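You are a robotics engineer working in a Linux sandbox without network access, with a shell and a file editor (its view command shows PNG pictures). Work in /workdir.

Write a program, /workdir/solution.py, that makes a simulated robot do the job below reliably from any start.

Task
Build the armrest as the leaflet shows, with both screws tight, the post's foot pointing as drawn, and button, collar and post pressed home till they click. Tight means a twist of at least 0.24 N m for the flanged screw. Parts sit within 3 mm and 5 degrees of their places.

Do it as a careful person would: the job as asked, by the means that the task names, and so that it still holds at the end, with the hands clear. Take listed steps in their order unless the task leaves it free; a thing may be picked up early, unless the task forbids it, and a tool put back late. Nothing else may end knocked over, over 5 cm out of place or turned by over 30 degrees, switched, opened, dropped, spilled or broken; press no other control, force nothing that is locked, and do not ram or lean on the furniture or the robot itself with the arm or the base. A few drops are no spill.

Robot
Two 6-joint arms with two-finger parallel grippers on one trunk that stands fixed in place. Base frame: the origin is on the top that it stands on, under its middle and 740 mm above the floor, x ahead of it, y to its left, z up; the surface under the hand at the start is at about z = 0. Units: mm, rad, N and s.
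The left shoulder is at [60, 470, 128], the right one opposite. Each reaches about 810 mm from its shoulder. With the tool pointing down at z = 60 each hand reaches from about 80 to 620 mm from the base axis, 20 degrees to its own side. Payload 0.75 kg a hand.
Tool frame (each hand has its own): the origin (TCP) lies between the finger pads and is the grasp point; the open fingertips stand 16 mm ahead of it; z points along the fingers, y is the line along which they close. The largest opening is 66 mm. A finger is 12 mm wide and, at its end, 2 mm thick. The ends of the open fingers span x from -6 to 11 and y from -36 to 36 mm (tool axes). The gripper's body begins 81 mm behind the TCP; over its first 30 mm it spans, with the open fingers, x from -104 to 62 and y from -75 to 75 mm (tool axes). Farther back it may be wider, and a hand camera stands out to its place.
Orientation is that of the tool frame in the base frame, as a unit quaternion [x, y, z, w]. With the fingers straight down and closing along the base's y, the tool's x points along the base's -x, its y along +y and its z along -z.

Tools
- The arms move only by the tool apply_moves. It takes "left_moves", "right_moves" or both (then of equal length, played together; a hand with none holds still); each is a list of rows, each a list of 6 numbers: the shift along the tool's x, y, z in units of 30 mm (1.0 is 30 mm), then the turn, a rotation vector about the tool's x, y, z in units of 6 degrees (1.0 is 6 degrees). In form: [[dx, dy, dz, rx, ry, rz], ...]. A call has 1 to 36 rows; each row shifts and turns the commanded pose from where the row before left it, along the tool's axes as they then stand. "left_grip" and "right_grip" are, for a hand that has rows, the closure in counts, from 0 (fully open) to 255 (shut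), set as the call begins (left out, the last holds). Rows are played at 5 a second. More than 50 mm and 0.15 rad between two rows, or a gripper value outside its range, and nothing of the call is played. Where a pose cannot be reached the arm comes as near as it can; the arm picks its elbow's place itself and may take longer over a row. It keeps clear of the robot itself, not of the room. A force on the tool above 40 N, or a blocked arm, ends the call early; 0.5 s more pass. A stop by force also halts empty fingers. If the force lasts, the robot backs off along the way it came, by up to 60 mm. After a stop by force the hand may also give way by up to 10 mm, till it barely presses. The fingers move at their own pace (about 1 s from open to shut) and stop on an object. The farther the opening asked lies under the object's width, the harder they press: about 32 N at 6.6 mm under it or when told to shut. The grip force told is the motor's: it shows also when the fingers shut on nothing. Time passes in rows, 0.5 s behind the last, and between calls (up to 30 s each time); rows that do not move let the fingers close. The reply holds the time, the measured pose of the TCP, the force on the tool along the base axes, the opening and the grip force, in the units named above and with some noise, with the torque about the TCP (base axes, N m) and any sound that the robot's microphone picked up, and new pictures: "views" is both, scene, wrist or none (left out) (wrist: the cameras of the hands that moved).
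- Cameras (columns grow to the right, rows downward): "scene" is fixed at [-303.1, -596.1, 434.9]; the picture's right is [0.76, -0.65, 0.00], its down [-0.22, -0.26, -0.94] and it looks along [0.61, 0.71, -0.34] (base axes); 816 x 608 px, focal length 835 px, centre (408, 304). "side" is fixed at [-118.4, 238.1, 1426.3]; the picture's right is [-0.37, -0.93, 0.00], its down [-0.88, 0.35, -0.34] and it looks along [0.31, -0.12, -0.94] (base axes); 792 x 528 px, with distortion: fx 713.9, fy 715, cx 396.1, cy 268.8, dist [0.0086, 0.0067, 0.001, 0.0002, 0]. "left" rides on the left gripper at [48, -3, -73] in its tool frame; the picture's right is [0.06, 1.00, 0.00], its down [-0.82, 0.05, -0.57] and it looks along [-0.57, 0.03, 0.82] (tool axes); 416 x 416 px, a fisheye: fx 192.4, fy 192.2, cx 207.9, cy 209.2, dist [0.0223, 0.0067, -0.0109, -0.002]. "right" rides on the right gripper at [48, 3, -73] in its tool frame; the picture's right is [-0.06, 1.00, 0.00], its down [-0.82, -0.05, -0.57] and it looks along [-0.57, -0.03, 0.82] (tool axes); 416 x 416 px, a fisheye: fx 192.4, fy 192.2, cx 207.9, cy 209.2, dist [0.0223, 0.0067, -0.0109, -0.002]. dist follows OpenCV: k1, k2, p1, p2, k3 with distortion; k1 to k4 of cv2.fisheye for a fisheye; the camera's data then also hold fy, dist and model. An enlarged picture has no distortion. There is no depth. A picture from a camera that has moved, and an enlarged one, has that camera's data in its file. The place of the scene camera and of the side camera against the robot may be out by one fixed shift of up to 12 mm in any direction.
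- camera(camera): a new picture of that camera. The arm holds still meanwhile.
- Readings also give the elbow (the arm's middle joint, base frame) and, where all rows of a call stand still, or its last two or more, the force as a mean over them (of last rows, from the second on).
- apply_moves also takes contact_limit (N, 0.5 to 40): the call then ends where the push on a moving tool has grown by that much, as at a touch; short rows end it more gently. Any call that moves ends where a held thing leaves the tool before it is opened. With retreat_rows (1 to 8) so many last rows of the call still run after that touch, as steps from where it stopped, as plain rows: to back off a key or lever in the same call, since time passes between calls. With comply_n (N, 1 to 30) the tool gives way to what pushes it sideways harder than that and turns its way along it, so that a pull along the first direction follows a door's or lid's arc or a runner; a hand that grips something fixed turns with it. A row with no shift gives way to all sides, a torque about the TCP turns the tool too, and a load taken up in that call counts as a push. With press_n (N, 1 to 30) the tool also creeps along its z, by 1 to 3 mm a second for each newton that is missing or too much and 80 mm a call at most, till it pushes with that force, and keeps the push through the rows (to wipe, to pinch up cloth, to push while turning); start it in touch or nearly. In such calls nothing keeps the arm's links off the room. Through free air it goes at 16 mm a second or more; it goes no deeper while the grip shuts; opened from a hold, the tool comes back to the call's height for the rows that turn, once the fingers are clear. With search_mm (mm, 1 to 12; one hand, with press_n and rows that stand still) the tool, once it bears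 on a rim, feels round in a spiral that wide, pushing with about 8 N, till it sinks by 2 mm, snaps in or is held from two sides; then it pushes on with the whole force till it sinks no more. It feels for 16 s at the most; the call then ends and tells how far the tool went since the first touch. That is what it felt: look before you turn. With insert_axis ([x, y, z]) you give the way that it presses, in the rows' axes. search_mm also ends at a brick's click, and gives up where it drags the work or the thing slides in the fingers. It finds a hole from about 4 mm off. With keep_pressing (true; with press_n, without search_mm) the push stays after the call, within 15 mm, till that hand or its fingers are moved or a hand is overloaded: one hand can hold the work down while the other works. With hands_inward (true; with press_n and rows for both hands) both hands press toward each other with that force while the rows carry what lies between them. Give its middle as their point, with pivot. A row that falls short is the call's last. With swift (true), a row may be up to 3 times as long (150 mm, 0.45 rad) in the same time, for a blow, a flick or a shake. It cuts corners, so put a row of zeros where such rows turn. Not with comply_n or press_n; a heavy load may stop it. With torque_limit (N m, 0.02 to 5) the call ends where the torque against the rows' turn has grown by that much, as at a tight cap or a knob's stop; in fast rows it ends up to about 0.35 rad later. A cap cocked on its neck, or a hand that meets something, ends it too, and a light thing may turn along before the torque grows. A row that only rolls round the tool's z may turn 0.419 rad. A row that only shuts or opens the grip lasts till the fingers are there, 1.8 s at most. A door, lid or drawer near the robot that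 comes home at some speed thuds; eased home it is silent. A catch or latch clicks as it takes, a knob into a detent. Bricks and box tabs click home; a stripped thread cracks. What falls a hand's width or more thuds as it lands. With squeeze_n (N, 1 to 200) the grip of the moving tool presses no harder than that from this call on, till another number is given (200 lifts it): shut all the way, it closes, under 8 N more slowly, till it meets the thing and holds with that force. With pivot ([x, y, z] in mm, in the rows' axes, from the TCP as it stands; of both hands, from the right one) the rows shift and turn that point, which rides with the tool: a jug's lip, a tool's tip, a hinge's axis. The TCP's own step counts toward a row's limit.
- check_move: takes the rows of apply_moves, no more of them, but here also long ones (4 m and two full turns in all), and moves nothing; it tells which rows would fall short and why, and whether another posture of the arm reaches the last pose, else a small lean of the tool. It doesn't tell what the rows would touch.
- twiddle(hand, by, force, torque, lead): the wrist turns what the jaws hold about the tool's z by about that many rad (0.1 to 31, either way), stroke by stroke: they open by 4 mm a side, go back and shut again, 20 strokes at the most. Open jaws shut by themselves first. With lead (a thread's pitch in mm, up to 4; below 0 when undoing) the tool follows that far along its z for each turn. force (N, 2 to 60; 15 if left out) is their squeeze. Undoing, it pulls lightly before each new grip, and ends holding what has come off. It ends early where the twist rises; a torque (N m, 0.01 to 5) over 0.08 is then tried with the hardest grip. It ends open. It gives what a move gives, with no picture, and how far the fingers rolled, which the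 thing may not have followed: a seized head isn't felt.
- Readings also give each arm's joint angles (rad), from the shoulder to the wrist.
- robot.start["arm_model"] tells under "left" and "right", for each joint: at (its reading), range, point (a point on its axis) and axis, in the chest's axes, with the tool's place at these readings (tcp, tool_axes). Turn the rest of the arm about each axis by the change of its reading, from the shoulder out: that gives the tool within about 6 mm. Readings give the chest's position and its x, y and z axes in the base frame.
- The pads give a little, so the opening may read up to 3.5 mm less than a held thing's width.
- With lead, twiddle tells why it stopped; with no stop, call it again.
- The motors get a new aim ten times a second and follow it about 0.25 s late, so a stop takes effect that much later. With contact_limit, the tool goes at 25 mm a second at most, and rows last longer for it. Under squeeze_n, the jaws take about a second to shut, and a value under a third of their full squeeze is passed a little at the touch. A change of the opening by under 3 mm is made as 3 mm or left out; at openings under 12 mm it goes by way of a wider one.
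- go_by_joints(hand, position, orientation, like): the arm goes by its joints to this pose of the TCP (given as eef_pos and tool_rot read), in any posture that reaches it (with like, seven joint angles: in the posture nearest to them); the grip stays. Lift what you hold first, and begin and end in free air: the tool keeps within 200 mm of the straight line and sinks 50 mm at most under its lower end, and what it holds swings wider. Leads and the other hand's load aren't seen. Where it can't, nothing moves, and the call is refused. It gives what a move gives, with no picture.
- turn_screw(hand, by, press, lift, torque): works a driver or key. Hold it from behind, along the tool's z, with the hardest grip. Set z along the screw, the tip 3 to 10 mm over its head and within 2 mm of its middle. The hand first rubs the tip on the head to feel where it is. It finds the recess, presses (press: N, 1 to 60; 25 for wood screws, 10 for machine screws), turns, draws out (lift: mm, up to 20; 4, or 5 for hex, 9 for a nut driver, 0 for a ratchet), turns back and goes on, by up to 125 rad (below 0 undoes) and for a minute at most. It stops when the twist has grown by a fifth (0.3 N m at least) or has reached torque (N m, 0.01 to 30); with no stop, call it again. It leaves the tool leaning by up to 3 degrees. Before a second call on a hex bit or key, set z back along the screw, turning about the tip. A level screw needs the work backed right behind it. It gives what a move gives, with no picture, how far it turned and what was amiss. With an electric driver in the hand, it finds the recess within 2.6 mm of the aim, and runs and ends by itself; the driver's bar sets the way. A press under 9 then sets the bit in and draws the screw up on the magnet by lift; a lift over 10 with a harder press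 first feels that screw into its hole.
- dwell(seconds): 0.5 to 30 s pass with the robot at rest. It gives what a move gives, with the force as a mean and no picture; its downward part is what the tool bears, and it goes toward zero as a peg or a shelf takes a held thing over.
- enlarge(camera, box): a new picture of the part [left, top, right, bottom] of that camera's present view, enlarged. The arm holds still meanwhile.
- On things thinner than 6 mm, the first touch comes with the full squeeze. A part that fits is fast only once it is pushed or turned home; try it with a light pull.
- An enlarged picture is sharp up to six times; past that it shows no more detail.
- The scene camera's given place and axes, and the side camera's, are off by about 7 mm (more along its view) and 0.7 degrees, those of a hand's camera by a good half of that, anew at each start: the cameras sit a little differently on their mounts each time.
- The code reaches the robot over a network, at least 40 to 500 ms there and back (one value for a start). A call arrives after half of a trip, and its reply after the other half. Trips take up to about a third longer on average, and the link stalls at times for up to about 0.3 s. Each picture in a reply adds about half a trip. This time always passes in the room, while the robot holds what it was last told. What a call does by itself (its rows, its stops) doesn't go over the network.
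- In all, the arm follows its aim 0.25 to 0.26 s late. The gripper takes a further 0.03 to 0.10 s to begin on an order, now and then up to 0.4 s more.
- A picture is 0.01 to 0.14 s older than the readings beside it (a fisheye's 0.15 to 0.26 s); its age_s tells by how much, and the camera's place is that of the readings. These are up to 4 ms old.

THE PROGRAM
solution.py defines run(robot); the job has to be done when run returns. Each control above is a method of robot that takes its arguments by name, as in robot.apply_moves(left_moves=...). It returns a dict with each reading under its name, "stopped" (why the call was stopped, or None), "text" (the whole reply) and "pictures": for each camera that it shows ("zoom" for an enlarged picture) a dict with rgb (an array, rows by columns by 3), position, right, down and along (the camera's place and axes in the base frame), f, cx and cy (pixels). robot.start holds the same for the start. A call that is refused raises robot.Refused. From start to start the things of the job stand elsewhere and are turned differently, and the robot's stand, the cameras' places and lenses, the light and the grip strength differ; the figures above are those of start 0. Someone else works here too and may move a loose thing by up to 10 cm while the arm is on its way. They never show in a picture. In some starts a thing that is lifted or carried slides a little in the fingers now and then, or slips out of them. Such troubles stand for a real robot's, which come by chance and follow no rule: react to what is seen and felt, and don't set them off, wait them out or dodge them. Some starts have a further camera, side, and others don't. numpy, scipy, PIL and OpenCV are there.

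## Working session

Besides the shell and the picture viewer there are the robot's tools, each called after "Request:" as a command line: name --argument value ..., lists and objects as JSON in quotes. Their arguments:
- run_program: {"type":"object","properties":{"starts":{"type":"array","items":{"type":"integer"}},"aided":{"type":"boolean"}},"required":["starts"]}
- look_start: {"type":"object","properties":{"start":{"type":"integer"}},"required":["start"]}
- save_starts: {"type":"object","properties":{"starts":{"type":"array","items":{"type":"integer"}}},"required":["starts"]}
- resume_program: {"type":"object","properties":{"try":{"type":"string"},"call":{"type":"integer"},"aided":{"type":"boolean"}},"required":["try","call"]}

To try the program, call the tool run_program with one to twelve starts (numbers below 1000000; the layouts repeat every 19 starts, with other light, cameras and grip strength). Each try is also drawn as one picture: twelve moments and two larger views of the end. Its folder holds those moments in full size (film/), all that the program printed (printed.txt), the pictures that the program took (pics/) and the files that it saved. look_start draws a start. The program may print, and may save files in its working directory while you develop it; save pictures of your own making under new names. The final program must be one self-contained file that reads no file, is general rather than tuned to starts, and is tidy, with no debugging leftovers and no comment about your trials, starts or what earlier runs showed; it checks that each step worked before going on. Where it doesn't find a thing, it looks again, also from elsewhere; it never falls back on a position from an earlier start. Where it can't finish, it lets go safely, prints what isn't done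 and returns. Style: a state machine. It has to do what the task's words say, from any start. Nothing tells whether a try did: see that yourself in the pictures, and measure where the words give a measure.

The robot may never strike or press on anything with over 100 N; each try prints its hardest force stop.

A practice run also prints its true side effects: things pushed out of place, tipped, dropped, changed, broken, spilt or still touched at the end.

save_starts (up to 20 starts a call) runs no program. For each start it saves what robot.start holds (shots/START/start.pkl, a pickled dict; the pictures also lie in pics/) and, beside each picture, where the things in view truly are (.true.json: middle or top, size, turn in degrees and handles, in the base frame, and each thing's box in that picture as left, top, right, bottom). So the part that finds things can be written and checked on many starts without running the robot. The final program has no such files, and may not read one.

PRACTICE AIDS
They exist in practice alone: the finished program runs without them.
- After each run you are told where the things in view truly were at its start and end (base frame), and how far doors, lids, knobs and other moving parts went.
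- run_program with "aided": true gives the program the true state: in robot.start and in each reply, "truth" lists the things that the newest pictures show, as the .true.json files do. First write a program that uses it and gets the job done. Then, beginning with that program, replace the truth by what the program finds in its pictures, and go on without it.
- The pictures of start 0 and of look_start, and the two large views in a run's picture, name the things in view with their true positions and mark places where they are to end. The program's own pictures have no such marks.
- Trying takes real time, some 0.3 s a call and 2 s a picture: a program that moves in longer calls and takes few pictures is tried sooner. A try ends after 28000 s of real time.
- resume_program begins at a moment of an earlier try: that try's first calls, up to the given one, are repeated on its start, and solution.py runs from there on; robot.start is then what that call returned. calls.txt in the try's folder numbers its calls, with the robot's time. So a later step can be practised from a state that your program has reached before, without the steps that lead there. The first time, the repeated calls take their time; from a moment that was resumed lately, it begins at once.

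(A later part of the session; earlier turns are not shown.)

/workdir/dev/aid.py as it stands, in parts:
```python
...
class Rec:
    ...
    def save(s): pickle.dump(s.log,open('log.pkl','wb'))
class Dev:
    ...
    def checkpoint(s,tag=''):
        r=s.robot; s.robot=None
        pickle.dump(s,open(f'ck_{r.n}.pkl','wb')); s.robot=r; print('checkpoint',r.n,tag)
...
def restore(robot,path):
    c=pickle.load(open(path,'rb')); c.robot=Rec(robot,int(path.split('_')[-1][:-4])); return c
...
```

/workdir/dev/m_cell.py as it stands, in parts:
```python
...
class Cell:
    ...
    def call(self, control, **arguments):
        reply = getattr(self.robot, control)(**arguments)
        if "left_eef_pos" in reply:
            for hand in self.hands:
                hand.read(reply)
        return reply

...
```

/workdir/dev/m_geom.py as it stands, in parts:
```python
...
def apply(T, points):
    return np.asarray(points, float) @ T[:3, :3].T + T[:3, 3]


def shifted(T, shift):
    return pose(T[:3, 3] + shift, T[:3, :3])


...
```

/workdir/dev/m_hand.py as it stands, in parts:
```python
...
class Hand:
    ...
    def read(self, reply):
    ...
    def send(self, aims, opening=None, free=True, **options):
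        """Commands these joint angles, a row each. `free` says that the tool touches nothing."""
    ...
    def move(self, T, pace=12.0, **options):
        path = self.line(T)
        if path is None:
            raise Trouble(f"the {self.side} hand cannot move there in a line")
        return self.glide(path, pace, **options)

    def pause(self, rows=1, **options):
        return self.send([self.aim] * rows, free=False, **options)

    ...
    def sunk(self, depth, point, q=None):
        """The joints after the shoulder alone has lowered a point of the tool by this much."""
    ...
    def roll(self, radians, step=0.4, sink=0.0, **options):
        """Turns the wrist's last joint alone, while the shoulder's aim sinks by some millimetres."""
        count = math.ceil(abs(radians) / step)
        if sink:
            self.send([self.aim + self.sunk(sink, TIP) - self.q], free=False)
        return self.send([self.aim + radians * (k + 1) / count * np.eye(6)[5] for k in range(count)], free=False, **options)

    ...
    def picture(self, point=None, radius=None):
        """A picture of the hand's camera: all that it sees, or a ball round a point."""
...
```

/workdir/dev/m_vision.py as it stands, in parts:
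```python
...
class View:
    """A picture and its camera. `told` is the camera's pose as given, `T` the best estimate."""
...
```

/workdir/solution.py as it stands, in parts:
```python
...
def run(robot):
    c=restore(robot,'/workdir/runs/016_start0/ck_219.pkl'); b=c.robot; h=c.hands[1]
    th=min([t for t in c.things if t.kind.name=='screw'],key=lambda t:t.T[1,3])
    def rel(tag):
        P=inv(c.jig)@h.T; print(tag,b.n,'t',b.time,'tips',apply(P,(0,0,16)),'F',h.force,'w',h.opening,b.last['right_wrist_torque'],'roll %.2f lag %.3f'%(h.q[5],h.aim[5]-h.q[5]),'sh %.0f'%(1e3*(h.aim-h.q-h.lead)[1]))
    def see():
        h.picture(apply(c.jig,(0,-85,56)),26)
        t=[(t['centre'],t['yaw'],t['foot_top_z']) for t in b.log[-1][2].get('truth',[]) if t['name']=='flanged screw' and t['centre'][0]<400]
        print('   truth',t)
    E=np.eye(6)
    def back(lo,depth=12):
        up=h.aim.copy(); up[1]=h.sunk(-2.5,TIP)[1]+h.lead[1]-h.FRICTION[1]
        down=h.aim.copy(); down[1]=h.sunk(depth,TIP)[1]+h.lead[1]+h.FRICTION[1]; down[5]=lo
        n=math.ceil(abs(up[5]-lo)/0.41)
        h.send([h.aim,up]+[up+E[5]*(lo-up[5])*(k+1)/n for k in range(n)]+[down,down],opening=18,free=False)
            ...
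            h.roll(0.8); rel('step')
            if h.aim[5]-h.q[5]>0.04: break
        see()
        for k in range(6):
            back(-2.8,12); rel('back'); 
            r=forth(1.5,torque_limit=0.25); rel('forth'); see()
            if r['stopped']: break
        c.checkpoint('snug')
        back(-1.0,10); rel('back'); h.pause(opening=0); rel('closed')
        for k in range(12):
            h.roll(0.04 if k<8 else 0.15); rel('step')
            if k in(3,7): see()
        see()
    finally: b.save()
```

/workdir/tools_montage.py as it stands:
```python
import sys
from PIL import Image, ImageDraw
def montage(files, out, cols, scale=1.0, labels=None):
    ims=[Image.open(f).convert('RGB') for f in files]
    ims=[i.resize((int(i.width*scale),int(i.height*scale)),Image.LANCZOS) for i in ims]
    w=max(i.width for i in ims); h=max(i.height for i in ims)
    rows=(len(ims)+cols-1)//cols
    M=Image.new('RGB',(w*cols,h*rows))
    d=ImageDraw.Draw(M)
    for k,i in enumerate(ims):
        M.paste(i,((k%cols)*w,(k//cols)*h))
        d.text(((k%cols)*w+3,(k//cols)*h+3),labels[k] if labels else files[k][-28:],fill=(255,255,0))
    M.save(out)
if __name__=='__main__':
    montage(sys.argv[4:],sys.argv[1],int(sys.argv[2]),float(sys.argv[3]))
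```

Request:
resume_program --try "016_start0" --call 219 --aided true

```text
start 0: the program ran to its end; ended at 337 s after 34 calls; force stops 0; side effects: ar screw1 is still touched; picture: runs/017_start0/film.png
truly, at the start (base frame, mm): backing plate middle [335.0, 240.0, 24.0], turned 0.0 degrees; arm sleeve middle [313.0, 434.0, 50.0], turned 164.0 degrees; button spring middle [269.0, 114.0, 13.0], turned -168.0 degrees; flanged screw middle [470.0, 62.0, 9.0], turned 33.0 degrees; flanged screw middle [369.0, -191.0, 9.0], turned -156.0 degrees; height button middle [323.0, -183.0, 11.0], turned -7.0 degrees; guide collar middle [120.0, -142.0, 9.0], turned 159.0 degrees; arm post middle [483.0, -111.0, 24.0], turned 1.0 degrees; arm pad middle [345.0, 35.0, 31.0], turned -90.0 degrees; cross screwdriver middle [435.0, -284.0, 15.0], turned -24.0 degrees; leaflet middle [629.0, 75.0, 133.0], turned -90.0 degrees
truly, at the end (base frame, mm): backing plate middle [346.0, 36.0, 40.0], turned -90.0 degrees; arm sleeve middle [346.0, 36.0, 92.0], turned -90.0 degrees; button spring middle [269.0, 114.0, 13.0], turned -168.0 degrees; flanged screw middle [470.0, 62.0, 9.0], turned 33.0 degrees; flanged screw middle [346.0, -49.0, 47.0], turned -85.0 degrees; height button middle [323.0, -183.0, 11.0], turned -7.0 degrees; guide collar middle [120.0, -142.0, 9.0], turned 159.0 degrees; arm post middle [483.0, -111.0, 24.0], turned 1.0 degrees; arm pad middle [346.0, 36.0, 31.0], turned -90.0 degrees; cross screwdriver middle [435.0, -284.0, 15.0], turned -24.0 degrees; leaflet middle [629.0, 75.0, 133.0], turned -90.0 degrees; insulating tape middle [635.0, 515.0, 10.0], turned -90.0 degrees
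02] roll 0.93 lag 0.020 sh 14
   truth [([346.0, -49.0, 48.0], -24.0, [39.0, 56.0])]
back 234 t 320.4 tips [  0.72 -84.    52.77] F [-5.8 -6.5  5. ] w 18.0 [0.12, -0.09, 0.0] roll -2.81 lag 0.008 sh 36
  [235 apply_moves] stopped in row 4 (right hand): the torque grew by the amount asked; the commanded pose is now the measured one right joints allow a turn about the tool's z of: [5.585, -0.349] | stopped in row 4 (right hand): the torque grew by the amount asked; the commanded pose is now the measured one
forth 235 t 321.9 tips [ -0.36 -84.77  54.08] F [-0.3 -1.2  7.3] w 9.2 [-0.09, 0.07, 0.02] roll -2.62 lag 0.000 sh 13
   truth [([346.0, -49.0, 47.0], -33.0, [39.0, 56.0])]
checkpoint 236 snug
back 237 t 324.7 tips [  0.57 -83.65  52.62] F [-3.  -3.5  2.8] w 18.0 [0.1, 0.03, 0.02] roll -1.04 lag 0.037 sh 32
closed 238 t 325.7 tips [  1.03 -83.38  52.78] F [-3.   -4.18  5.52] w 9.5 [0.05, -0.09, -0.01] roll -1.04 lag 0.035 sh 31
step 239 t 326.6 tips [  0.93 -83.54  52.8 ] F [-3.3 -5.1  2.1] w 9.5 [0.15, -0.15, 0.07] roll -1.00 lag 0.044 sh 31
step 240 t 327.5 tips [  0.96 -83.49  52.63] F [-2.8 -3.9  5. ] w 9.5 [0.02, -0.05, 0.03] roll -0.96 lag 0.040 sh 30
step 241 t 328.3 tips [  0.93 -83.58  52.69] F [-5.6 -7.4  3.2] w 9.5 [0.11, -0.16, 0.07] roll -0.92 lag 0.042 sh 30
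step 242 t 329.2 tips [  0.89 -83.58  52.67] F [-3.2 -3.9  5.5] w 9.5 [0.06, -0.1, 0.03] roll -0.88 lag 0.041 sh 30
   truth [([346.0, -49.0, 48.0], -41.0, [39.0, 56.0])]
step 244 t 330.4 tips [  1.06 -83.44  52.75] F [-3.3 -3.3  5.5] w 9.5 [0.07, -0.12, 0.06] roll -0.84 lag 0.045 sh 29
step 245 t 331.2 tips [  1.09 -83.46  52.73] F [-3.4 -5.1  4.3] w 9.5 [0.07, -0.09, 0.06] roll -0.81 lag 0.046 sh 29
step 246 t 332.1 tips [  1.13 -83.44  52.54] F [-3.1 -3.5  4.8] w 9.5 [0.03, -0.06, 0.02] roll -0.76 lag 0.043 sh 28
step 247 t 333.0 tips [  1.02 -83.44  52.54] F [-6.7 -7.5  3.9] w 9.5 [0.09, -0.19, 0.03] roll -0.72 lag 0.044 sh 28
   truth [([346.0, -49.0, 47.0], -50.0, [39.0, 56.0])]
step 249 t 334.1 tips [  1.11 -83.44  52.52] F [0.5 1.1 7.2] w 9.5 [-0.16, 0.18, 0.04] roll -0.57 lag 0.041 sh 28
step 250 t 335.0 tips [  1.06 -83.31  52.4 ] F [2.1 1.6 7. ] w 9.5 [-0.15, 0.14, 0.04] roll -0.42 lag 0.044 sh 28
step 251 t 335.9 tips [  1.07 -83.34  52.38] F [0.6 0.5 7.5] w 9.5 [-0.1, 0.16, 0.05] roll -0.27 lag 0.044 sh 28
step 252 t 336.7 tips [  1.1  -83.35  52.39] F [-3.8 -6.4  3.7] w 9.5 [0.12, 0.04, 0.04] roll -0.12 lag 0.044 sh 28
   truth [([346.0, -49.0, 47.0], -85.0, [39.0, 56.0])]
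```

```bash
cd /workdir; grep -v "None right joints allow" runs/017_start0/printed.txt | cut -c1-150 | head -24
```

```text
step 220 t 305.0 tips [  1.08 -83.68  53.89] F [2.  2.2 4.4] w 9.0 [-0.16, 0.17, 0.02] roll -2.62 lag 0.019 sh 14
step 221 t 306.1 tips [  1.1  -83.54  53.91] F [-0.5 -1.1 -0.6] w 9.0 [0.05, 0.03, 0.06] roll -2.57 lag 0.015 sh 13
step 222 t 307.1 tips [  1.06 -83.6   53.92] F [0.8 1.8 2.7] w 9.0 [-0.02, 0.12, 0.04] roll -2.51 lag 0.012 sh 14
step 223 t 308.2 tips [  1.09 -83.56  53.81] F [2.1 2.2 2.9] w 9.0 [-0.07, 0.14, 0.05] roll -2.47 lag 0.018 sh 14
step 224 t 309.2 tips [  1.11 -83.62  53.78] F [-0.5 -2.3  0.5] w 9.0 [0.05, 0.08, 0.0] roll -2.41 lag 0.013 sh 14
step 225 t 310.1 tips [  1.13 -83.55  53.83] F [1.6 2.4 2.9] w 9.0 [-0.08, 0.14, 0.06] roll -2.37 lag 0.017 sh 14
step 226 t 311.0 tips [  1.13 -83.53  53.83] F [-1.5 -2.4 -1.5] w 9.0 [0.07, -0.03, -0.02] roll -2.32 lag 0.015 sh 14
step 227 t 311.9 tips [  1.07 -83.69  53.9 ] F [-1.8 -4.6 -3.6] w 9.0 [0.2, -0.11, 0.05] roll -2.26 lag 0.013 sh 14
   truth [([346.0, -49.0, 48.0], 154.0, [40.0, 57.0])]
step 229 t 313.2 tips [  1.54 -84.21  53.7 ] F [-1.6 -3.1  0.2] w 9.0 [0.12, -0.09, 0.01] roll -1.48 lag 0.027 sh 14
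step 230 t 314.3 tips [  1.19 -84.28  53.62] F [0.6 1.  3.1] w 9.2 [-0.01, 0.04, 0.07] roll -0.67 lag 0.024 sh 13
step 231 t 315.4 tips [  0.96 -84.01  53.76] F [-3.9 -3.8 -1.8] w 9.0 [0.13, -0.02, -0.01] roll 0.13 lag 0.022 sh 14
step 232 t 316.4 tips [  0.57 -83.84  54.14] F [ 0.9  0.9 -1.6] w 9.2 [-0.02, 0.08, 0.02] roll 0.93 lag 0.020 sh 14
   truth [([346.0, -49.0, 48.0], -24.0, [39.0, 56.0])]
back 234 t 320.4 tips [  0.72 -84.    52.77] F [-5.8 -6.5  5. ] w 18.0 [0.12, -0.09, 0.0] roll -2.81 lag 0.008 sh 36
  [235 apply_moves] stopped in row 4 (right hand): the torque grew by the amount asked; the commanded pose is now the measured one right joints allow 
forth 235 t 321.9 tips [ -0.36 -84.77  54.08] F [-0.3 -1.2  7.3] w 9.2 [-0.09, 0.07, 0.02] roll -2.62 lag 0.000 sh 13
   truth [([346.0, -49.0, 47.0], -33.0, [39.0, 56.0])]
checkpoint 236 snug
back 237 t 324.7 tips [  0.57 -83.65  52.62] F [-3.  -3.5  2.8] w 18.0 [0.1, 0.03, 0.02] roll -1.04 lag 0.037 sh 32
closed 238 t 325.7 tips [  1.03 -83.38  52.78] F [-3.   -4.18  5.52] w 9.5 [0.05, -0.09, -0.01] roll -1.04 lag 0.035 sh 31
step 239 t 326.6 tips [  0.93 -83.54  52.8 ] F [-3.3 -5.1  2.1] w 9.5 [0.15, -0.15, 0.07] roll -1.00 lag 0.044 sh 31
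step 240 t 327.5 tips [  0.96 -83.49  52.63] F [-2.8 -3.9  5. ] w 9.5 [0.02, -0.05, 0.03] roll -0.96 lag 0.040 sh 30
step 241 t 328.3 tips [  0.93 -83.58  52.69] F [-5.6 -7.4  3.2] w 9.5 [0.11, -0.16, 0.07] roll -0.92 lag 0.042 sh 30
```

```bash
cd /workdir; python3 - <<'E'
s=open('solution.py').read()
s=s.replace("016_start0/ck_219","017_start0/ck_236")
i=s.index("    try:")
s=s[:i]+'''    try:
        h.pause(opening=0)
        for k in range(4):
            if k: back(-2.8,12); rel('back'); h.pause(opening=0); rel('closed')
            tight=False
            while h.aim[5]<1.2:
                h.roll(0.2 if h.aim[5]<-2.3 else 0.6,0.3); rel('step')
                if b.last['right_wrist_torque'][2]<-0.14 or b.last['right_wrist_torque'][2]>0.14: tight=True; break
            see()
            if tight: break
        c.checkpoint('snug')
        back(-1.0,10); rel('back'); h.pause(opening=0); rel('closed')
        for k in range(12):
            h.roll(0.02 if k<8 else 0.15); rel('step')
            if k in(3,7): see()
        see()
    finally: b.save()
'''
open('solution.py','w').write(s)
E
```

```text
(no output)
```

Request:
resume_program --try "017_start0" --call 236 --aided true

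```text
start 0: the program ran to its end; ended at 347 s after 27 calls; force stops 0; side effects: ar screw1 is still touched; picture: runs/018_start0/film.png
truly, at the start (base frame, mm): backing plate middle [335.0, 240.0, 24.0], turned 0.0 degrees; arm sleeve middle [313.0, 434.0, 50.0], turned 164.0 degrees; button spring middle [269.0, 114.0, 13.0], turned -168.0 degrees; flanged screw middle [470.0, 62.0, 9.0], turned 33.0 degrees; flanged screw middle [369.0, -191.0, 9.0], turned -156.0 degrees; height button middle [323.0, -183.0, 11.0], turned -7.0 degrees; guide collar middle [120.0, -142.0, 9.0], turned 159.0 degrees; arm post middle [483.0, -111.0, 24.0], turned 1.0 degrees; arm pad middle [345.0, 35.0, 31.0], turned -90.0 degrees; cross screwdriver middle [435.0, -284.0, 15.0], turned -24.0 degrees; leaflet middle [629.0, 75.0, 133.0], turned -90.0 degrees
truly, at the end (base frame, mm): backing plate middle [346.0, 36.0, 40.0], turned -90.0 degrees; arm sleeve middle [346.0, 36.0, 92.0], turned -90.0 degrees; button spring middle [269.0, 114.0, 13.0], turned -168.0 degrees; flanged screw middle [470.0, 62.0, 9.0], turned 33.0 degrees; flanged screw middle [346.0, -49.0, 47.0], turned -122.0 degrees; height button middle [323.0, -183.0, 11.0], turned -7.0 degrees; guide collar middle [120.0, -142.0, 9.0], turned 159.0 degrees; arm post middle [483.0, -111.0, 24.0], turned 1.0 degrees; arm pad middle [346.0, 36.0, 31.0], turned -90.0 degrees; cross screwdriver middle [435.0, -284.0, 15.0], turned -24.0 degrees; leaflet middle [629.0, 75.0, 133.0], turned -90.0 degrees; insulating tape middle [635.0, 515.0, 10.0], turned -90.0 degrees
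16, 0.12, 0.03] roll -1.67 lag 0.049 sh 14
step 241 t 326.9 tips [ -0.05 -82.49  54.21] F [-5.1 -4.5 -2.9] w 9.0 [0.2, -0.15, 0.12] roll -1.08 lag 0.057 sh 14
step 242 t 328.0 tips [  0.94 -83.12  54.32] F [0.1 0.1 1.5] w 9.0 [-0.04, 0.09, 0.02] roll -0.47 lag 0.050 sh 13
step 243 t 329.1 tips [  1.15 -83.71  54.4 ] F [-1.9 -3.4 -1.2] w 9.2 [0.04, -0.02, 0.11] roll 0.12 lag 0.051 sh 14
step 244 t 330.2 tips [  1.13 -83.9   54.27] F [-5.3 -5.4 -4.1] w 9.2 [0.17, -0.13, 0.09] roll 0.72 lag 0.054 sh 12
step 245 t 331.2 tips [  1.91 -84.48  54.1 ] F [-0.4 -2.5  0.8] w 9.2 [0.07, -0.04, 0.17] roll 1.32 lag 0.052 sh 13
   truth [([345.0, -49.0, 47.0], -80.0, [39.0, 56.0])]
checkpoint 246 snug
back 247 t 334.4 tips [  0.91 -84.13  52.46] F [-3.3 -5.5  2.7] w 18.0 [0.05, -0.03, -0.04] roll -1.03 lag 0.031 sh 31
closed 248 t 335.5 tips [  0.94 -84.01  52.48] F [-2.63 -3.56  4.36] w 9.5 [0.0, 0.05, 0.0] roll -1.03 lag 0.033 sh 31
step 249 t 336.3 tips [  1.05 -84.03  52.5 ] F [-2.9 -2.8  7.7] w 9.5 [-0.02, 0.02, 0.07] roll -1.02 lag 0.041 sh 31
step 250 t 337.2 tips [  1.07 -84.    52.52] F [-0.7 -3.1  7.8] w 9.5 [-0.1, 0.1, 0.05] roll -1.00 lag 0.038 sh 31
step 251 t 338.1 tips [  1.07 -84.07  52.48] F [-2.4 -1.7 10.4] w 9.5 [-0.11, 0.09, 0.07] roll -0.99 lag 0.046 sh 31
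step 252 t 338.9 tips [  1.06 -84.02  52.5 ] F [-0.8 -1.7  9. ] w 9.5 [-0.14, 0.1, 0.07] roll -0.96 lag 0.043 sh 31
   truth [([346.0, -49.0, 47.0], -84.0, [39.0, 56.0])]
step 254 t 340.1 tips [  1.14 -84.01  52.44] F [-0.9 -1.9  9.6] w 9.5 [-0.15, 0.07, 0.05] roll -0.94 lag 0.042 sh 30
step 255 t 340.9 tips [  1.27 -83.9   52.39] F [-0.4 -1.9  8.1] w 9.5 [-0.16, 0.1, 0.04] roll -0.92 lag 0.042 sh 31
step 256 t 341.8 tips [  1.26 -83.85  52.41] F [-1.2 -1.8  9.3] w 9.5 [-0.14, 0.08, 0.04] roll -0.90 lag 0.042 sh 31
step 257 t 342.7 tips [  1.26 -83.91  52.38] F [-2.5 -2.6  7.4] w 9.5 [-0.08, -0.02, 0.04] roll -0.88 lag 0.041 sh 31
   truth [([346.0, -49.0, 47.0], -88.0, [39.0, 56.0])]
step 259 t 343.9 tips [  1.26 -83.87  52.39] F [-3.9 -6.5  4.6] w 9.5 [0.14, -0.02, 0.01] roll -0.74 lag 0.047 sh 31
step 260 t 344.7 tips [  1.22 -83.98  52.47] F [-3.7 -5.7  5.3] w 9.5 [0.08, 0.02, 0.05] roll -0.58 lag 0.043 sh 31
step 261 t 345.6 tips [  1.24 -83.98  52.35] F [-3.6 -3.5  5.3] w 9.5 [0.04, -0.03, 0.08] roll -0.44 lag 0.048 sh 30
step 262 t 346.5 tips [  1.25 -83.86  52.2 ] F [-3.6 -5.3  4.9] w 9.5 [0.12, -0.04, 0.07] roll -0.29 lag 0.050 sh 29
   truth [([346.0, -49.0, 47.0], -122.0, [39.0, 56.0])]
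```

```bash
cd /workdir; grep -v "None right joints allow" runs/018_start0/printed.txt | cut -c1-150 | head -24
```

```text
step 238 t 323.9 tips [ -0.52 -84.19  54.27] F [-0.8 -1.6  1.7] w 9.2 [-0.31, 0.13, 0.06] roll -2.47 lag 0.046 sh 14
step 239 t 324.8 tips [ -0.53 -83.91  54.33] F [-2.6 -1.1 -0.3] w 9.2 [-0.16, 0.08, 0.1] roll -2.27 lag 0.044 sh 14
step 240 t 325.9 tips [ -0.62 -83.13  54.34] F [-0.5 -0.2  2.2] w 9.0 [-0.16, 0.12, 0.03] roll -1.67 lag 0.049 sh 14
step 241 t 326.9 tips [ -0.05 -82.49  54.21] F [-5.1 -4.5 -2.9] w 9.0 [0.2, -0.15, 0.12] roll -1.08 lag 0.057 sh 14
step 242 t 328.0 tips [  0.94 -83.12  54.32] F [0.1 0.1 1.5] w 9.0 [-0.04, 0.09, 0.02] roll -0.47 lag 0.050 sh 13
step 243 t 329.1 tips [  1.15 -83.71  54.4 ] F [-1.9 -3.4 -1.2] w 9.2 [0.04, -0.02, 0.11] roll 0.12 lag 0.051 sh 14
step 244 t 330.2 tips [  1.13 -83.9   54.27] F [-5.3 -5.4 -4.1] w 9.2 [0.17, -0.13, 0.09] roll 0.72 lag 0.054 sh 12
step 245 t 331.2 tips [  1.91 -84.48  54.1 ] F [-0.4 -2.5  0.8] w 9.2 [0.07, -0.04, 0.17] roll 1.32 lag 0.052 sh 13
   truth [([345.0, -49.0, 47.0], -80.0, [39.0, 56.0])]
checkpoint 246 snug
back 247 t 334.4 tips [  0.91 -84.13  52.46] F [-3.3 -5.5  2.7] w 18.0 [0.05, -0.03, -0.04] roll -1.03 lag 0.031 sh 31
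closed 248 t 335.5 tips [  0.94 -84.01  52.48] F [-2.63 -3.56  4.36] w 9.5 [0.0, 0.05, 0.0] roll -1.03 lag 0.033 sh 31
step 249 t 336.3 tips [  1.05 -84.03  52.5 ] F [-2.9 -2.8  7.7] w 9.5 [-0.02, 0.02, 0.07] roll -1.02 lag 0.041 sh 31
step 250 t 337.2 tips [  1.07 -84.    52.52] F [-0.7 -3.1  7.8] w 9.5 [-0.1, 0.1, 0.05] roll -1.00 lag 0.038 sh 31
step 251 t 338.1 tips [  1.07 -84.07  52.48] F [-2.4 -1.7 10.4] w 9.5 [-0.11, 0.09, 0.07] roll -0.99 lag 0.046 sh 31
step 252 t 338.9 tips [  1.06 -84.02  52.5 ] F [-0.8 -1.7  9. ] w 9.5 [-0.14, 0.1, 0.07] roll -0.96 lag 0.043 sh 31
   truth [([346.0, -49.0, 47.0], -84.0, [39.0, 56.0])]
step 254 t 340.1 tips [  1.14 -84.01  52.44] F [-0.9 -1.9  9.6] w 9.5 [-0.15, 0.07, 0.05] roll -0.94 lag 0.042 sh 30
step 255 t 340.9 tips [  1.27 -83.9   52.39] F [-0.4 -1.9  8.1] w 9.5 [-0.16, 0.1, 0.04] roll -0.92 lag 0.042 sh 31
step 256 t 341.8 tips [  1.26 -83.85  52.41] F [-1.2 -1.8  9.3] w 9.5 [-0.14, 0.08, 0.04] roll -0.90 lag 0.042 sh 31
step 257 t 342.7 tips [  1.26 -83.91  52.38] F [-2.5 -2.6  7.4] w 9.5 [-0.08, -0.02, 0.04] roll -0.88 lag 0.041 sh 31
   truth [([346.0, -49.0, 47.0], -88.0, [39.0, 56.0])]
step 259 t 343.9 tips [  1.26 -83.87  52.39] F [-3.9 -6.5  4.6] w 9.5 [0.14, -0.02, 0.01] roll -0.74 lag 0.047 sh 31
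step 260 t 344.7 tips [  1.22 -83.98  52.47] F [-3.7 -5.7  5.3] w 9.5 [0.08, 0.02, 0.05] roll -0.58 lag 0.043 sh 31
```

```bash
cd /workdir; python3 - <<'E'
s=open('solution.py').read()
s=s.replace("017_start0/ck_236","018_start0/ck_246")
i=s.index("    try:")
s=s[:i]+'''    try:
        for k in range(4):
            back(-2.8,12); rel('back'); h.pause(opening=0); rel('closed')
            for j in range(4):
                h.roll(1.05); rel('step')
            see()
        c.checkpoint('snug')
    finally: b.save()
'''
open('solution.py','w').write(s)
E
```

```text
(no output)
```

Request:
resume_program --try "018_start0" --call 246 --aided true

```text
start 0: the program ran to its end; ended at 374 s after 28 calls; force stops 0; side effects: none; picture: runs/019_start0/film.png
truly, at the start (base frame, mm): backing plate middle [335.0, 240.0, 24.0], turned 0.0 degrees; arm sleeve middle [313.0, 434.0, 50.0], turned 164.0 degrees; button spring middle [269.0, 114.0, 13.0], turned -168.0 degrees; flanged screw middle [470.0, 62.0, 9.0], turned 33.0 degrees; flanged screw middle [369.0, -191.0, 9.0], turned -156.0 degrees; height button middle [323.0, -183.0, 11.0], turned -7.0 degrees; guide collar middle [120.0, -142.0, 9.0], turned 159.0 degrees; arm post middle [483.0, -111.0, 24.0], turned 1.0 degrees; arm pad middle [345.0, 35.0, 31.0], turned -90.0 degrees; cross screwdriver middle [435.0, -284.0, 15.0], turned -24.0 degrees; leaflet middle [629.0, 75.0, 133.0], turned -90.0 degrees
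truly, at the end (base frame, mm): backing plate middle [349.0, 35.0, 47.0], turned -90.0 degrees; arm sleeve middle [358.0, 36.0, 98.0], turned -89.0 degrees; button spring middle [269.0, 114.0, 13.0], turned -168.0 degrees; flanged screw middle [470.0, 62.0, 9.0], turned 33.0 degrees; flanged screw middle [350.0, -49.0, 55.0], turned -177.0 degrees; height button middle [323.0, -183.0, 11.0], turned -7.0 degrees; guide collar middle [120.0, -142.0, 9.0], turned 159.0 degrees; arm post middle [483.0, -111.0, 24.0], turned 1.0 degrees; arm pad middle [347.0, 36.0, 39.0], turned -90.0 degrees; cross screwdriver middle [435.0, -284.0, 15.0], turned -24.0 degrees; leaflet middle [629.0, 75.0, 133.0], turned -90.0 degrees; insulating tape middle [635.0, 515.0, 10.0], turned -90.0 degrees
, -0.06, -0.03] roll -0.72 lag 0.000 sh 13
step 258 t 351.0 tips [  3.43 -85.37  64.47] F [2.7 2.1 3.9] w 0.0 [-0.08, 0.03, -0.03] roll 0.32 lag 0.016 sh 14
step 259 t 352.2 tips [  3.41 -85.57  64.57] F [-0.9 -0.4  2.5] w 0.0 [0.06, -0.11, 0.03] roll 1.37 lag 0.015 sh 14
   truth [([350.0, -49.0, 55.0], -116.0, [44.0, 66.0])]
back 261 t 356.6 tips [  1.99 -85.93  61.37] F [-2.7 -4.   1.7] w 18.0 [0.01, -0.02, -0.03] roll -2.80 lag 0.001 sh 33
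closed 262 t 357.7 tips [  1.36 -86.53  59.05] F [-2.39 -3.66  2.17] w 9.0 [0.03, -0.09, 0.01] roll -2.80 lag -0.002 sh 30
  [263 apply_moves] stopped in row 3 (right hand): the held thing left the tool; the commanded pose is now the measured one right joints allow a turn about the tool's z of: [4.712, -1.222] | stops so far: 1 | stopped in row 3 (right hand): the held thing left the tool; the commanded pose is now the measured one
step 263 t 359.4 tips [  0.9  -85.49  58.5 ] F [-0.6 -0.5  0.4] w 0.0 [-0.01, 0.04, -0.03] roll -1.77 lag 0.000 sh 13
step 264 t 360.7 tips [  1.01 -85.34  58.58] F [-0.8 -0.4 -0.3] w 0.0 [-0.05, 0.0, -0.02] roll -0.74 lag 0.018 sh 13
step 265 t 362.0 tips [  1.02 -85.35  58.47] F [1.1 2.2 0. ] w 0.0 [0.01, -0.03, 0.0] roll 0.31 lag 0.021 sh 13
step 266 t 363.2 tips [  0.54 -85.59  58.31] F [-1.1  0.1 -0.7] w 0.0 [0.03, -0.05, 0.01] roll 1.36 lag 0.022 sh 13
   truth [([346.0, -50.0, 47.0], -119.0, [39.0, 56.0])]
back 268 t 367.4 tips [  0.01 -85.98  52.99] F [-3.9 -7.3  0.7] w 18.0 [0.16, -0.11, -0.03] roll -2.80 lag 0.001 sh 28
closed 269 t 368.5 tips [ -0.44 -85.49  52.93] F [-4.2  -6.08  1.81] w 9.0 [0.27, -0.04, -0.05] roll -2.80 lag 0.003 sh 26
step 270 t 369.7 tips [  3.99 -83.1   62.21] F [-0.3 -2.4 12.6] w 9.2 [0.05, -1.13, 1.02] roll -1.83 lag 0.081 sh 42
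step 271 t 371.0 tips [  5.78 -84.17  61.49] F [ 0.7 -2.7  9.4] w 9.2 [0.18, -0.07, -0.01] roll -0.72 lag 0.019 sh 40
step 272 t 372.3 tips [  3.02 -86.94  61.27] F [-2.7 -6.2 15.9] w 8.5 [0.15, -0.04, 0.07] roll 0.33 lag 0.020 sh 40
  [273 apply_moves] stopped in row 3 (right hand): the held thing left the tool; the commanded pose is now the measured one right joints allow a turn about the tool's z of: [2.094, -3.84] | stops so far: 1 | stopped in row 3 (right hand): the held thing left the tool; the commanded pose is now the measured one
step 273 t 373.6 tips [ -0.98 -85.21  63.38] F [-1.9 -2.   1.3] w 0.0 [0.33, 0.03, -0.22] roll 0.91 lag 0.000 sh 13
   truth [([350.0, -49.0, 55.0], -177.0, [44.0, 65.0])]
checkpoint 274 snug
```

```bash
cd /workdir; grep -v "None right joints allow" runs/019_start0/printed.txt | cut -c1-150 | head -14
```

```text
back 247 t 335.4 tips [  1.18 -83.91  52.26] F [-5.8 -7.1  4.4] w 18.0 [0.17, -0.07, -0.01] roll -2.83 lag 0.031 sh 33
closed 248 t 336.4 tips [  1.16 -83.26  52.57] F [-4.2  -6.01  5.77] w 9.5 [0.15, -0.14, 0.02] roll -2.83 lag 0.031 sh 31
  [249 apply_moves] stopped in row 3 (right hand): the arm was blocked (hand on something outside); the commanded pose is now the measured one right j
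step 249 t 337.8 tips [ -0.7  -84.64  58.49] F [-4.  -3.7 -4.2] w 9.8 [0.31, 0.33, -0.28] roll -2.33 lag 0.000 sh 13
  [250 apply_moves] stopped in row 2 (right hand): the held thing left the tool; the commanded pose is now the measured one right joints allow a turn 
step 250 t 339.3 tips [  1.49 -85.05  58.79] F [ 0.2 -1.1 -0.9] w 0.0 [-0.04, 0.08, 0.03] roll -1.94 lag 0.000 sh 13
step 251 t 340.6 tips [  1.61 -85.21  59.22] F [ 0.6  0.6 -0.1] w 0.0 [-0.09, 0.12, -0.01] roll -0.90 lag 0.013 sh 13
step 252 t 341.9 tips [  1.83 -84.61  59.24] F [2.3 3.4 0.9] w 0.0 [-0.12, 0.05, -0.01] roll 0.15 lag 0.017 sh 13
   truth [([346.0, -50.0, 47.0], -83.0, [39.0, 56.0])]
back 254 t 345.6 tips [  0.89 -85.98  53.85] F [-1.6 -2.1  1.4] w 18.0 [-0.1, 0.13, -0.02] roll -2.80 lag -0.002 sh 29
closed 255 t 346.7 tips [  0.23 -85.54  53.82] F [-3.53 -5.    1.19] w 9.2 [0.18, -0.07, -0.03] roll -2.80 lag 0.001 sh 28
step 256 t 348.0 tips [  4.52 -83.41  62.53] F [ 2.6  2.2 13.1] w 9.0 [-0.25, -0.82, 0.88] roll -1.82 lag 0.074 sh 40
  [257 apply_moves] stopped in row 3 (right hand): the held thing left the tool; the commanded pose is now the measured one right joints allow a turn 
step 257 t 349.7 tips [  2.56 -84.85  64.18] F [-2.7 -2.4  2.9] w 0.0 [0.13, -0.06, -0.03] roll -0.72 lag 0.000 sh 13
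```

```bash
cd /workdir; ls runs/019_start0/film; python3 - <<'E'
from PIL import Image
import glob
fs=sorted(glob.glob('runs/019_start0/film/*.png'))
print([Image.open(f).size for f in fs[:2]], Image.open('runs/019_start0/film.png').size)
E
```

```text
00_322s.png
01_322s.png
02_339s.png
03_339s.png
04_339s.png
05_339s.png
06_358s.png
07_358s.png
08_358s.png
09_358s.png
10_374s.png
11_374s.png
[(640, 400), (640, 400)] (1280, 1000)
```

View /workdir/runs/019_start0/film.png

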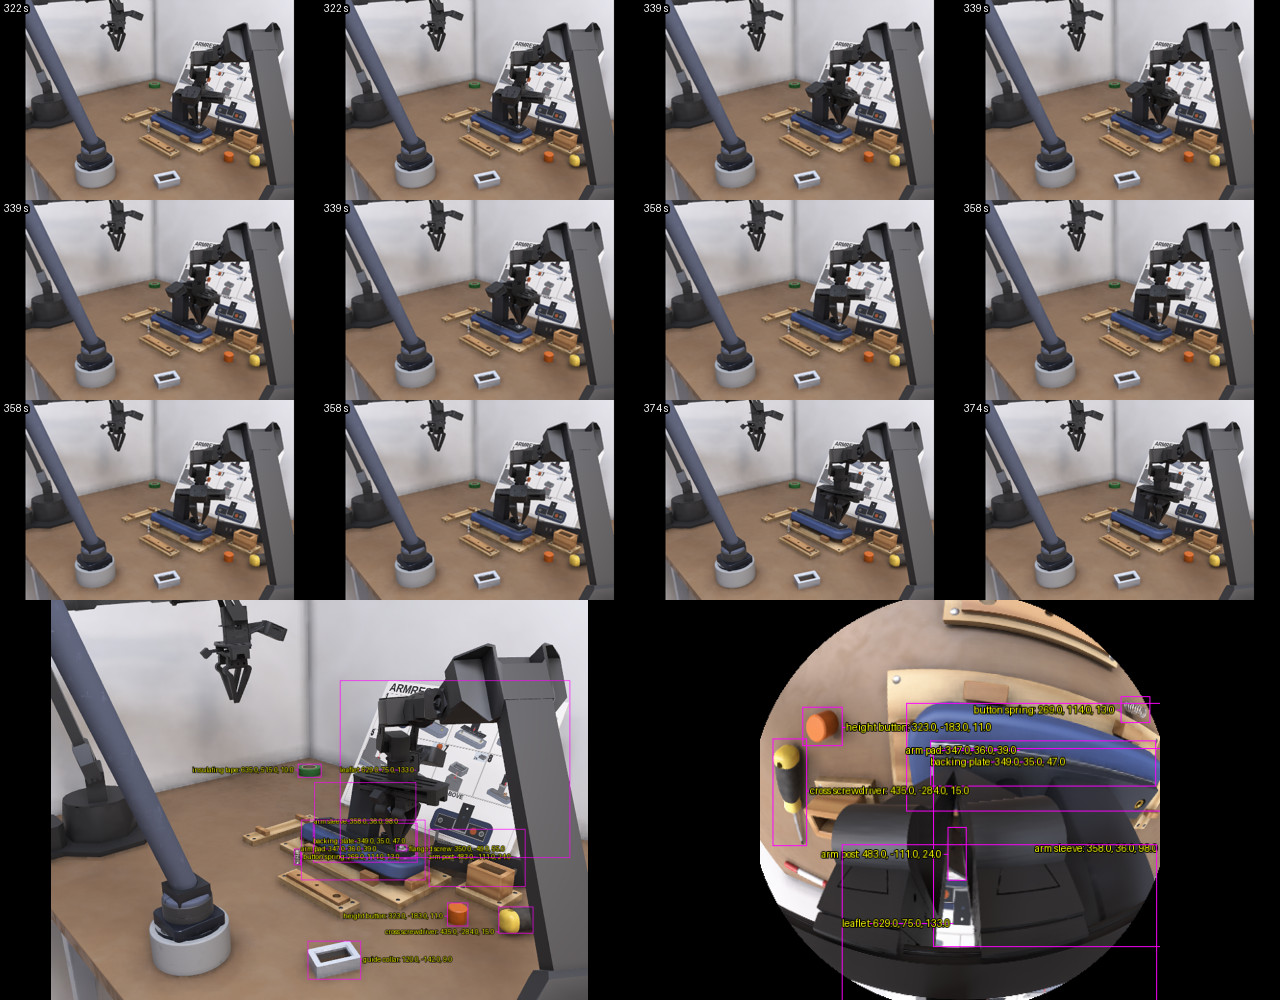

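```bash
cd /workdir; cat > solution.py <<'E'
import sys; sys.path.insert(0,'/workdir/dev')
from aid import *
def run(robot):
    c=restore(robot,'/workdir/runs/018_start0/ck_246.pkl'); b=c.robot; h=c.hands[1]
    try:
        h.pause(opening=18); h.move(shifted(h.T,7*EZ),4)
        for r,o in((0.93,18),(-0.64,18),(-1.5,18),(-2.2,18),(-2.2,50),(-2.9,18)):
            h.roll(r-h.aim[5],opening=o); h.pause()
            print(apply(inv(c.jig)@h.T,TIP),h.q,h.force)
            rep=c.call('enlarge',camera='scene',box=[420,170,660,410])
            v=View(rep['pictures']['zoom']); pickle.dump((rep['pictures']['zoom'],h.T,h.opening,c.jig),open(f'z{b.n}.pkl','wb'))
    finally: b.save()
E
```

```text
(no output)
```

Request:
resume_program --try "018_start0" --call 246

```text
start 0: the program ran to its end; ended at 347 s after 19 calls; force stops 0; side effects: none; picture: runs/020_start0/film.png
truly, at the start (base frame, mm): backing plate middle [335.0, 240.0, 24.0], turned 0.0 degrees; arm sleeve middle [313.0, 434.0, 50.0], turned 164.0 degrees; button spring middle [269.0, 114.0, 13.0], turned -168.0 degrees; flanged screw middle [470.0, 62.0, 9.0], turned 33.0 degrees; flanged screw middle [369.0, -191.0, 9.0], turned -156.0 degrees; height button middle [323.0, -183.0, 11.0], turned -7.0 degrees; guide collar middle [120.0, -142.0, 9.0], turned 159.0 degrees; arm post middle [483.0, -111.0, 24.0], turned 1.0 degrees; arm pad middle [345.0, 35.0, 31.0], turned -90.0 degrees; cross screwdriver middle [435.0, -284.0, 15.0], turned -24.0 degrees; leaflet middle [629.0, 75.0, 133.0], turned -90.0 degrees
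truly, at the end (base frame, mm): backing plate middle [346.0, 35.0, 40.0], turned -90.0 degrees; arm sleeve middle [346.0, 36.0, 92.0], turned -90.0 degrees; button spring middle [269.0, 114.0, 13.0], turned -168.0 degrees; flanged screw middle [470.0, 62.0, 9.0], turned 33.0 degrees; flanged screw middle [345.0, -49.0, 47.0], turned -80.0 degrees; height button middle [323.0, -183.0, 11.0], turned -7.0 degrees; guide collar middle [120.0, -142.0, 9.0], turned 159.0 degrees; arm post middle [483.0, -111.0, 24.0], turned 1.0 degrees; arm pad middle [346.0, 36.0, 31.0], turned -90.0 degrees; cross screwdriver middle [435.0, -284.0, 15.0], turned -24.0 degrees; leaflet middle [629.0, 75.0, 133.0], turned -90.0 degrees; insulating tape middle [635.0, 515.0, 10.0], turned -90.0 degrees
[ -1.86 -82.19  63.71] [0.93 0.61 1.16 0.08 1.44 0.9 ] [ 3.54  4.91 -1.81]
[  2.17 -85.24  64.33] [ 0.93  0.61  1.16  0.07  1.44 -0.67] [ 2.97  4.17 -1.28]
[  4.21 -83.8   65.49] [ 0.93  0.61  1.15  0.07  1.44 -1.54] [ 0.43  1.72 -2.  ]
[  4.91 -81.72  65.91] [ 0.93  0.61  1.15  0.07  1.44 -2.23] [ 2.77  3.94 -0.49]
[  5.   -81.75  66.36] [ 0.93  0.61  1.16  0.07  1.44 -2.23] [ 2.66  3.68 -1.22]
[  4.67 -79.73  66.78] [ 0.93  0.61  1.16  0.07  1.44 -2.93] [ 3.34  4.63 -0.51]
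```

```bash
cd /workdir; python3 tools_montage.py tmp/m1.png 3 0.75 $(ls runs/020_start0/pics/*zoom.png)
```

```text
(no output)
```

View /workdir/tmp/m1.png

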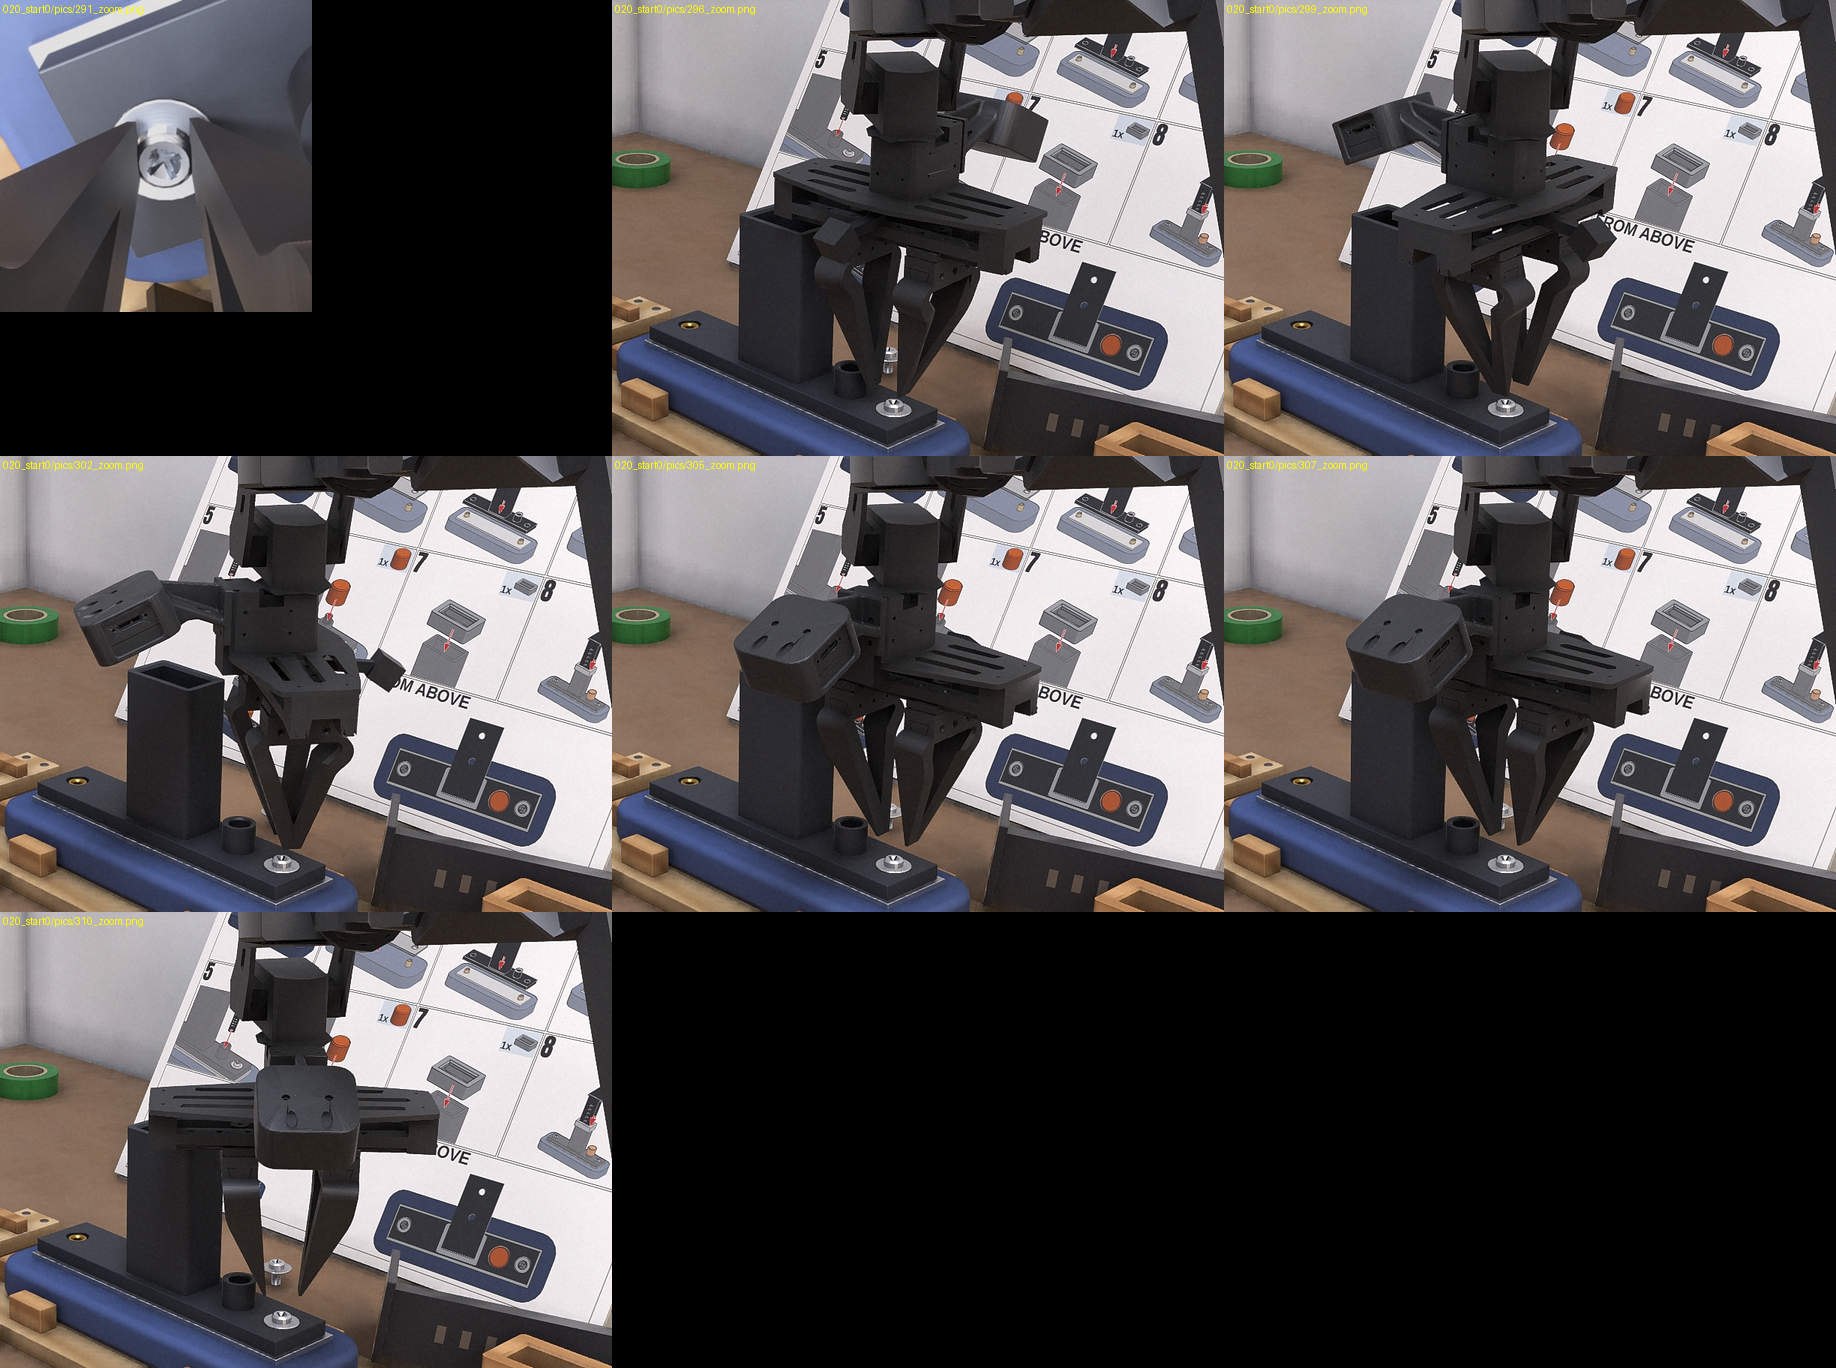

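```bash
cd /workdir
cat > solution.py <<'E'
import sys; sys.path.insert(0,'/workdir/dev')
from aid import *
def run(robot):
    c=restore(robot,'/workdir/runs/018_start0/ck_246.pkl'); b=c.robot; h=c.hands[1]
    def rel(tag):
        P=inv(c.jig)@h.T; print(tag,b.n,'tips',apply(P,(0,0,16)),'F',h.force,'w',h.opening,b.last['right_wrist_torque'],'roll %.2f lag %.3f'%(h.q[5],h.aim[5]-h.q[5]),'sh %.0f'%(1e3*(h.aim-h.q-h.lead)[1]))
    def see():
        h.picture(apply(c.jig,(0,-85,56)),26)
        t=[(t['centre'],t['yaw'],t['foot_top_z']) for t in b.log[-1][2].get('truth',[]) if t['name']=='flanged screw' and t['centre'][0]<400]
        print('   truth',t)
    E=np.eye(6)
    def back(lo,depth=12,opening=18):
        up=h.aim.copy(); up[1]=h.sunk(-2.5,TIP)[1]+h.lead[1]-h.FRICTION[1]
        down=h.aim.copy(); down[1]=h.sunk(depth,TIP)[1]+h.lead[1]+h.FRICTION[1]; down[5]=lo
        n=math.ceil(abs(up[5]-lo)/0.41)
        h.send([h.aim,up]+[up+E[5]*(lo-up[5])*(k+1)/n for k in range(n)]+[down,down],opening=opening,free=False)
    try:
        for k in range(8):
            back(-1.45,12); rel('back'); h.pause(opening=0)
            tight=False
            for j in range(2):
                h.roll(0.8); rel('step'); tight|=b.last['right_wrist_torque'][2]>0.16
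            see()
            if tight: break
        c.checkpoint('snug')
        back(-1.0,12); rel('back'); h.pause(opening=0); rel('closed')
        for k in range(10):
            h.roll(0.02 if k<6 else 0.15); rel('step')
        see()
        back(-1.0,14,27); rel('back'); h.pause(opening=0); rel('closed')
        for k in range(10):
            h.roll(0.02 if k<6 else 0.1); rel('step')
        see()
    finally: b.save()
E
```

```text
(no output)
```

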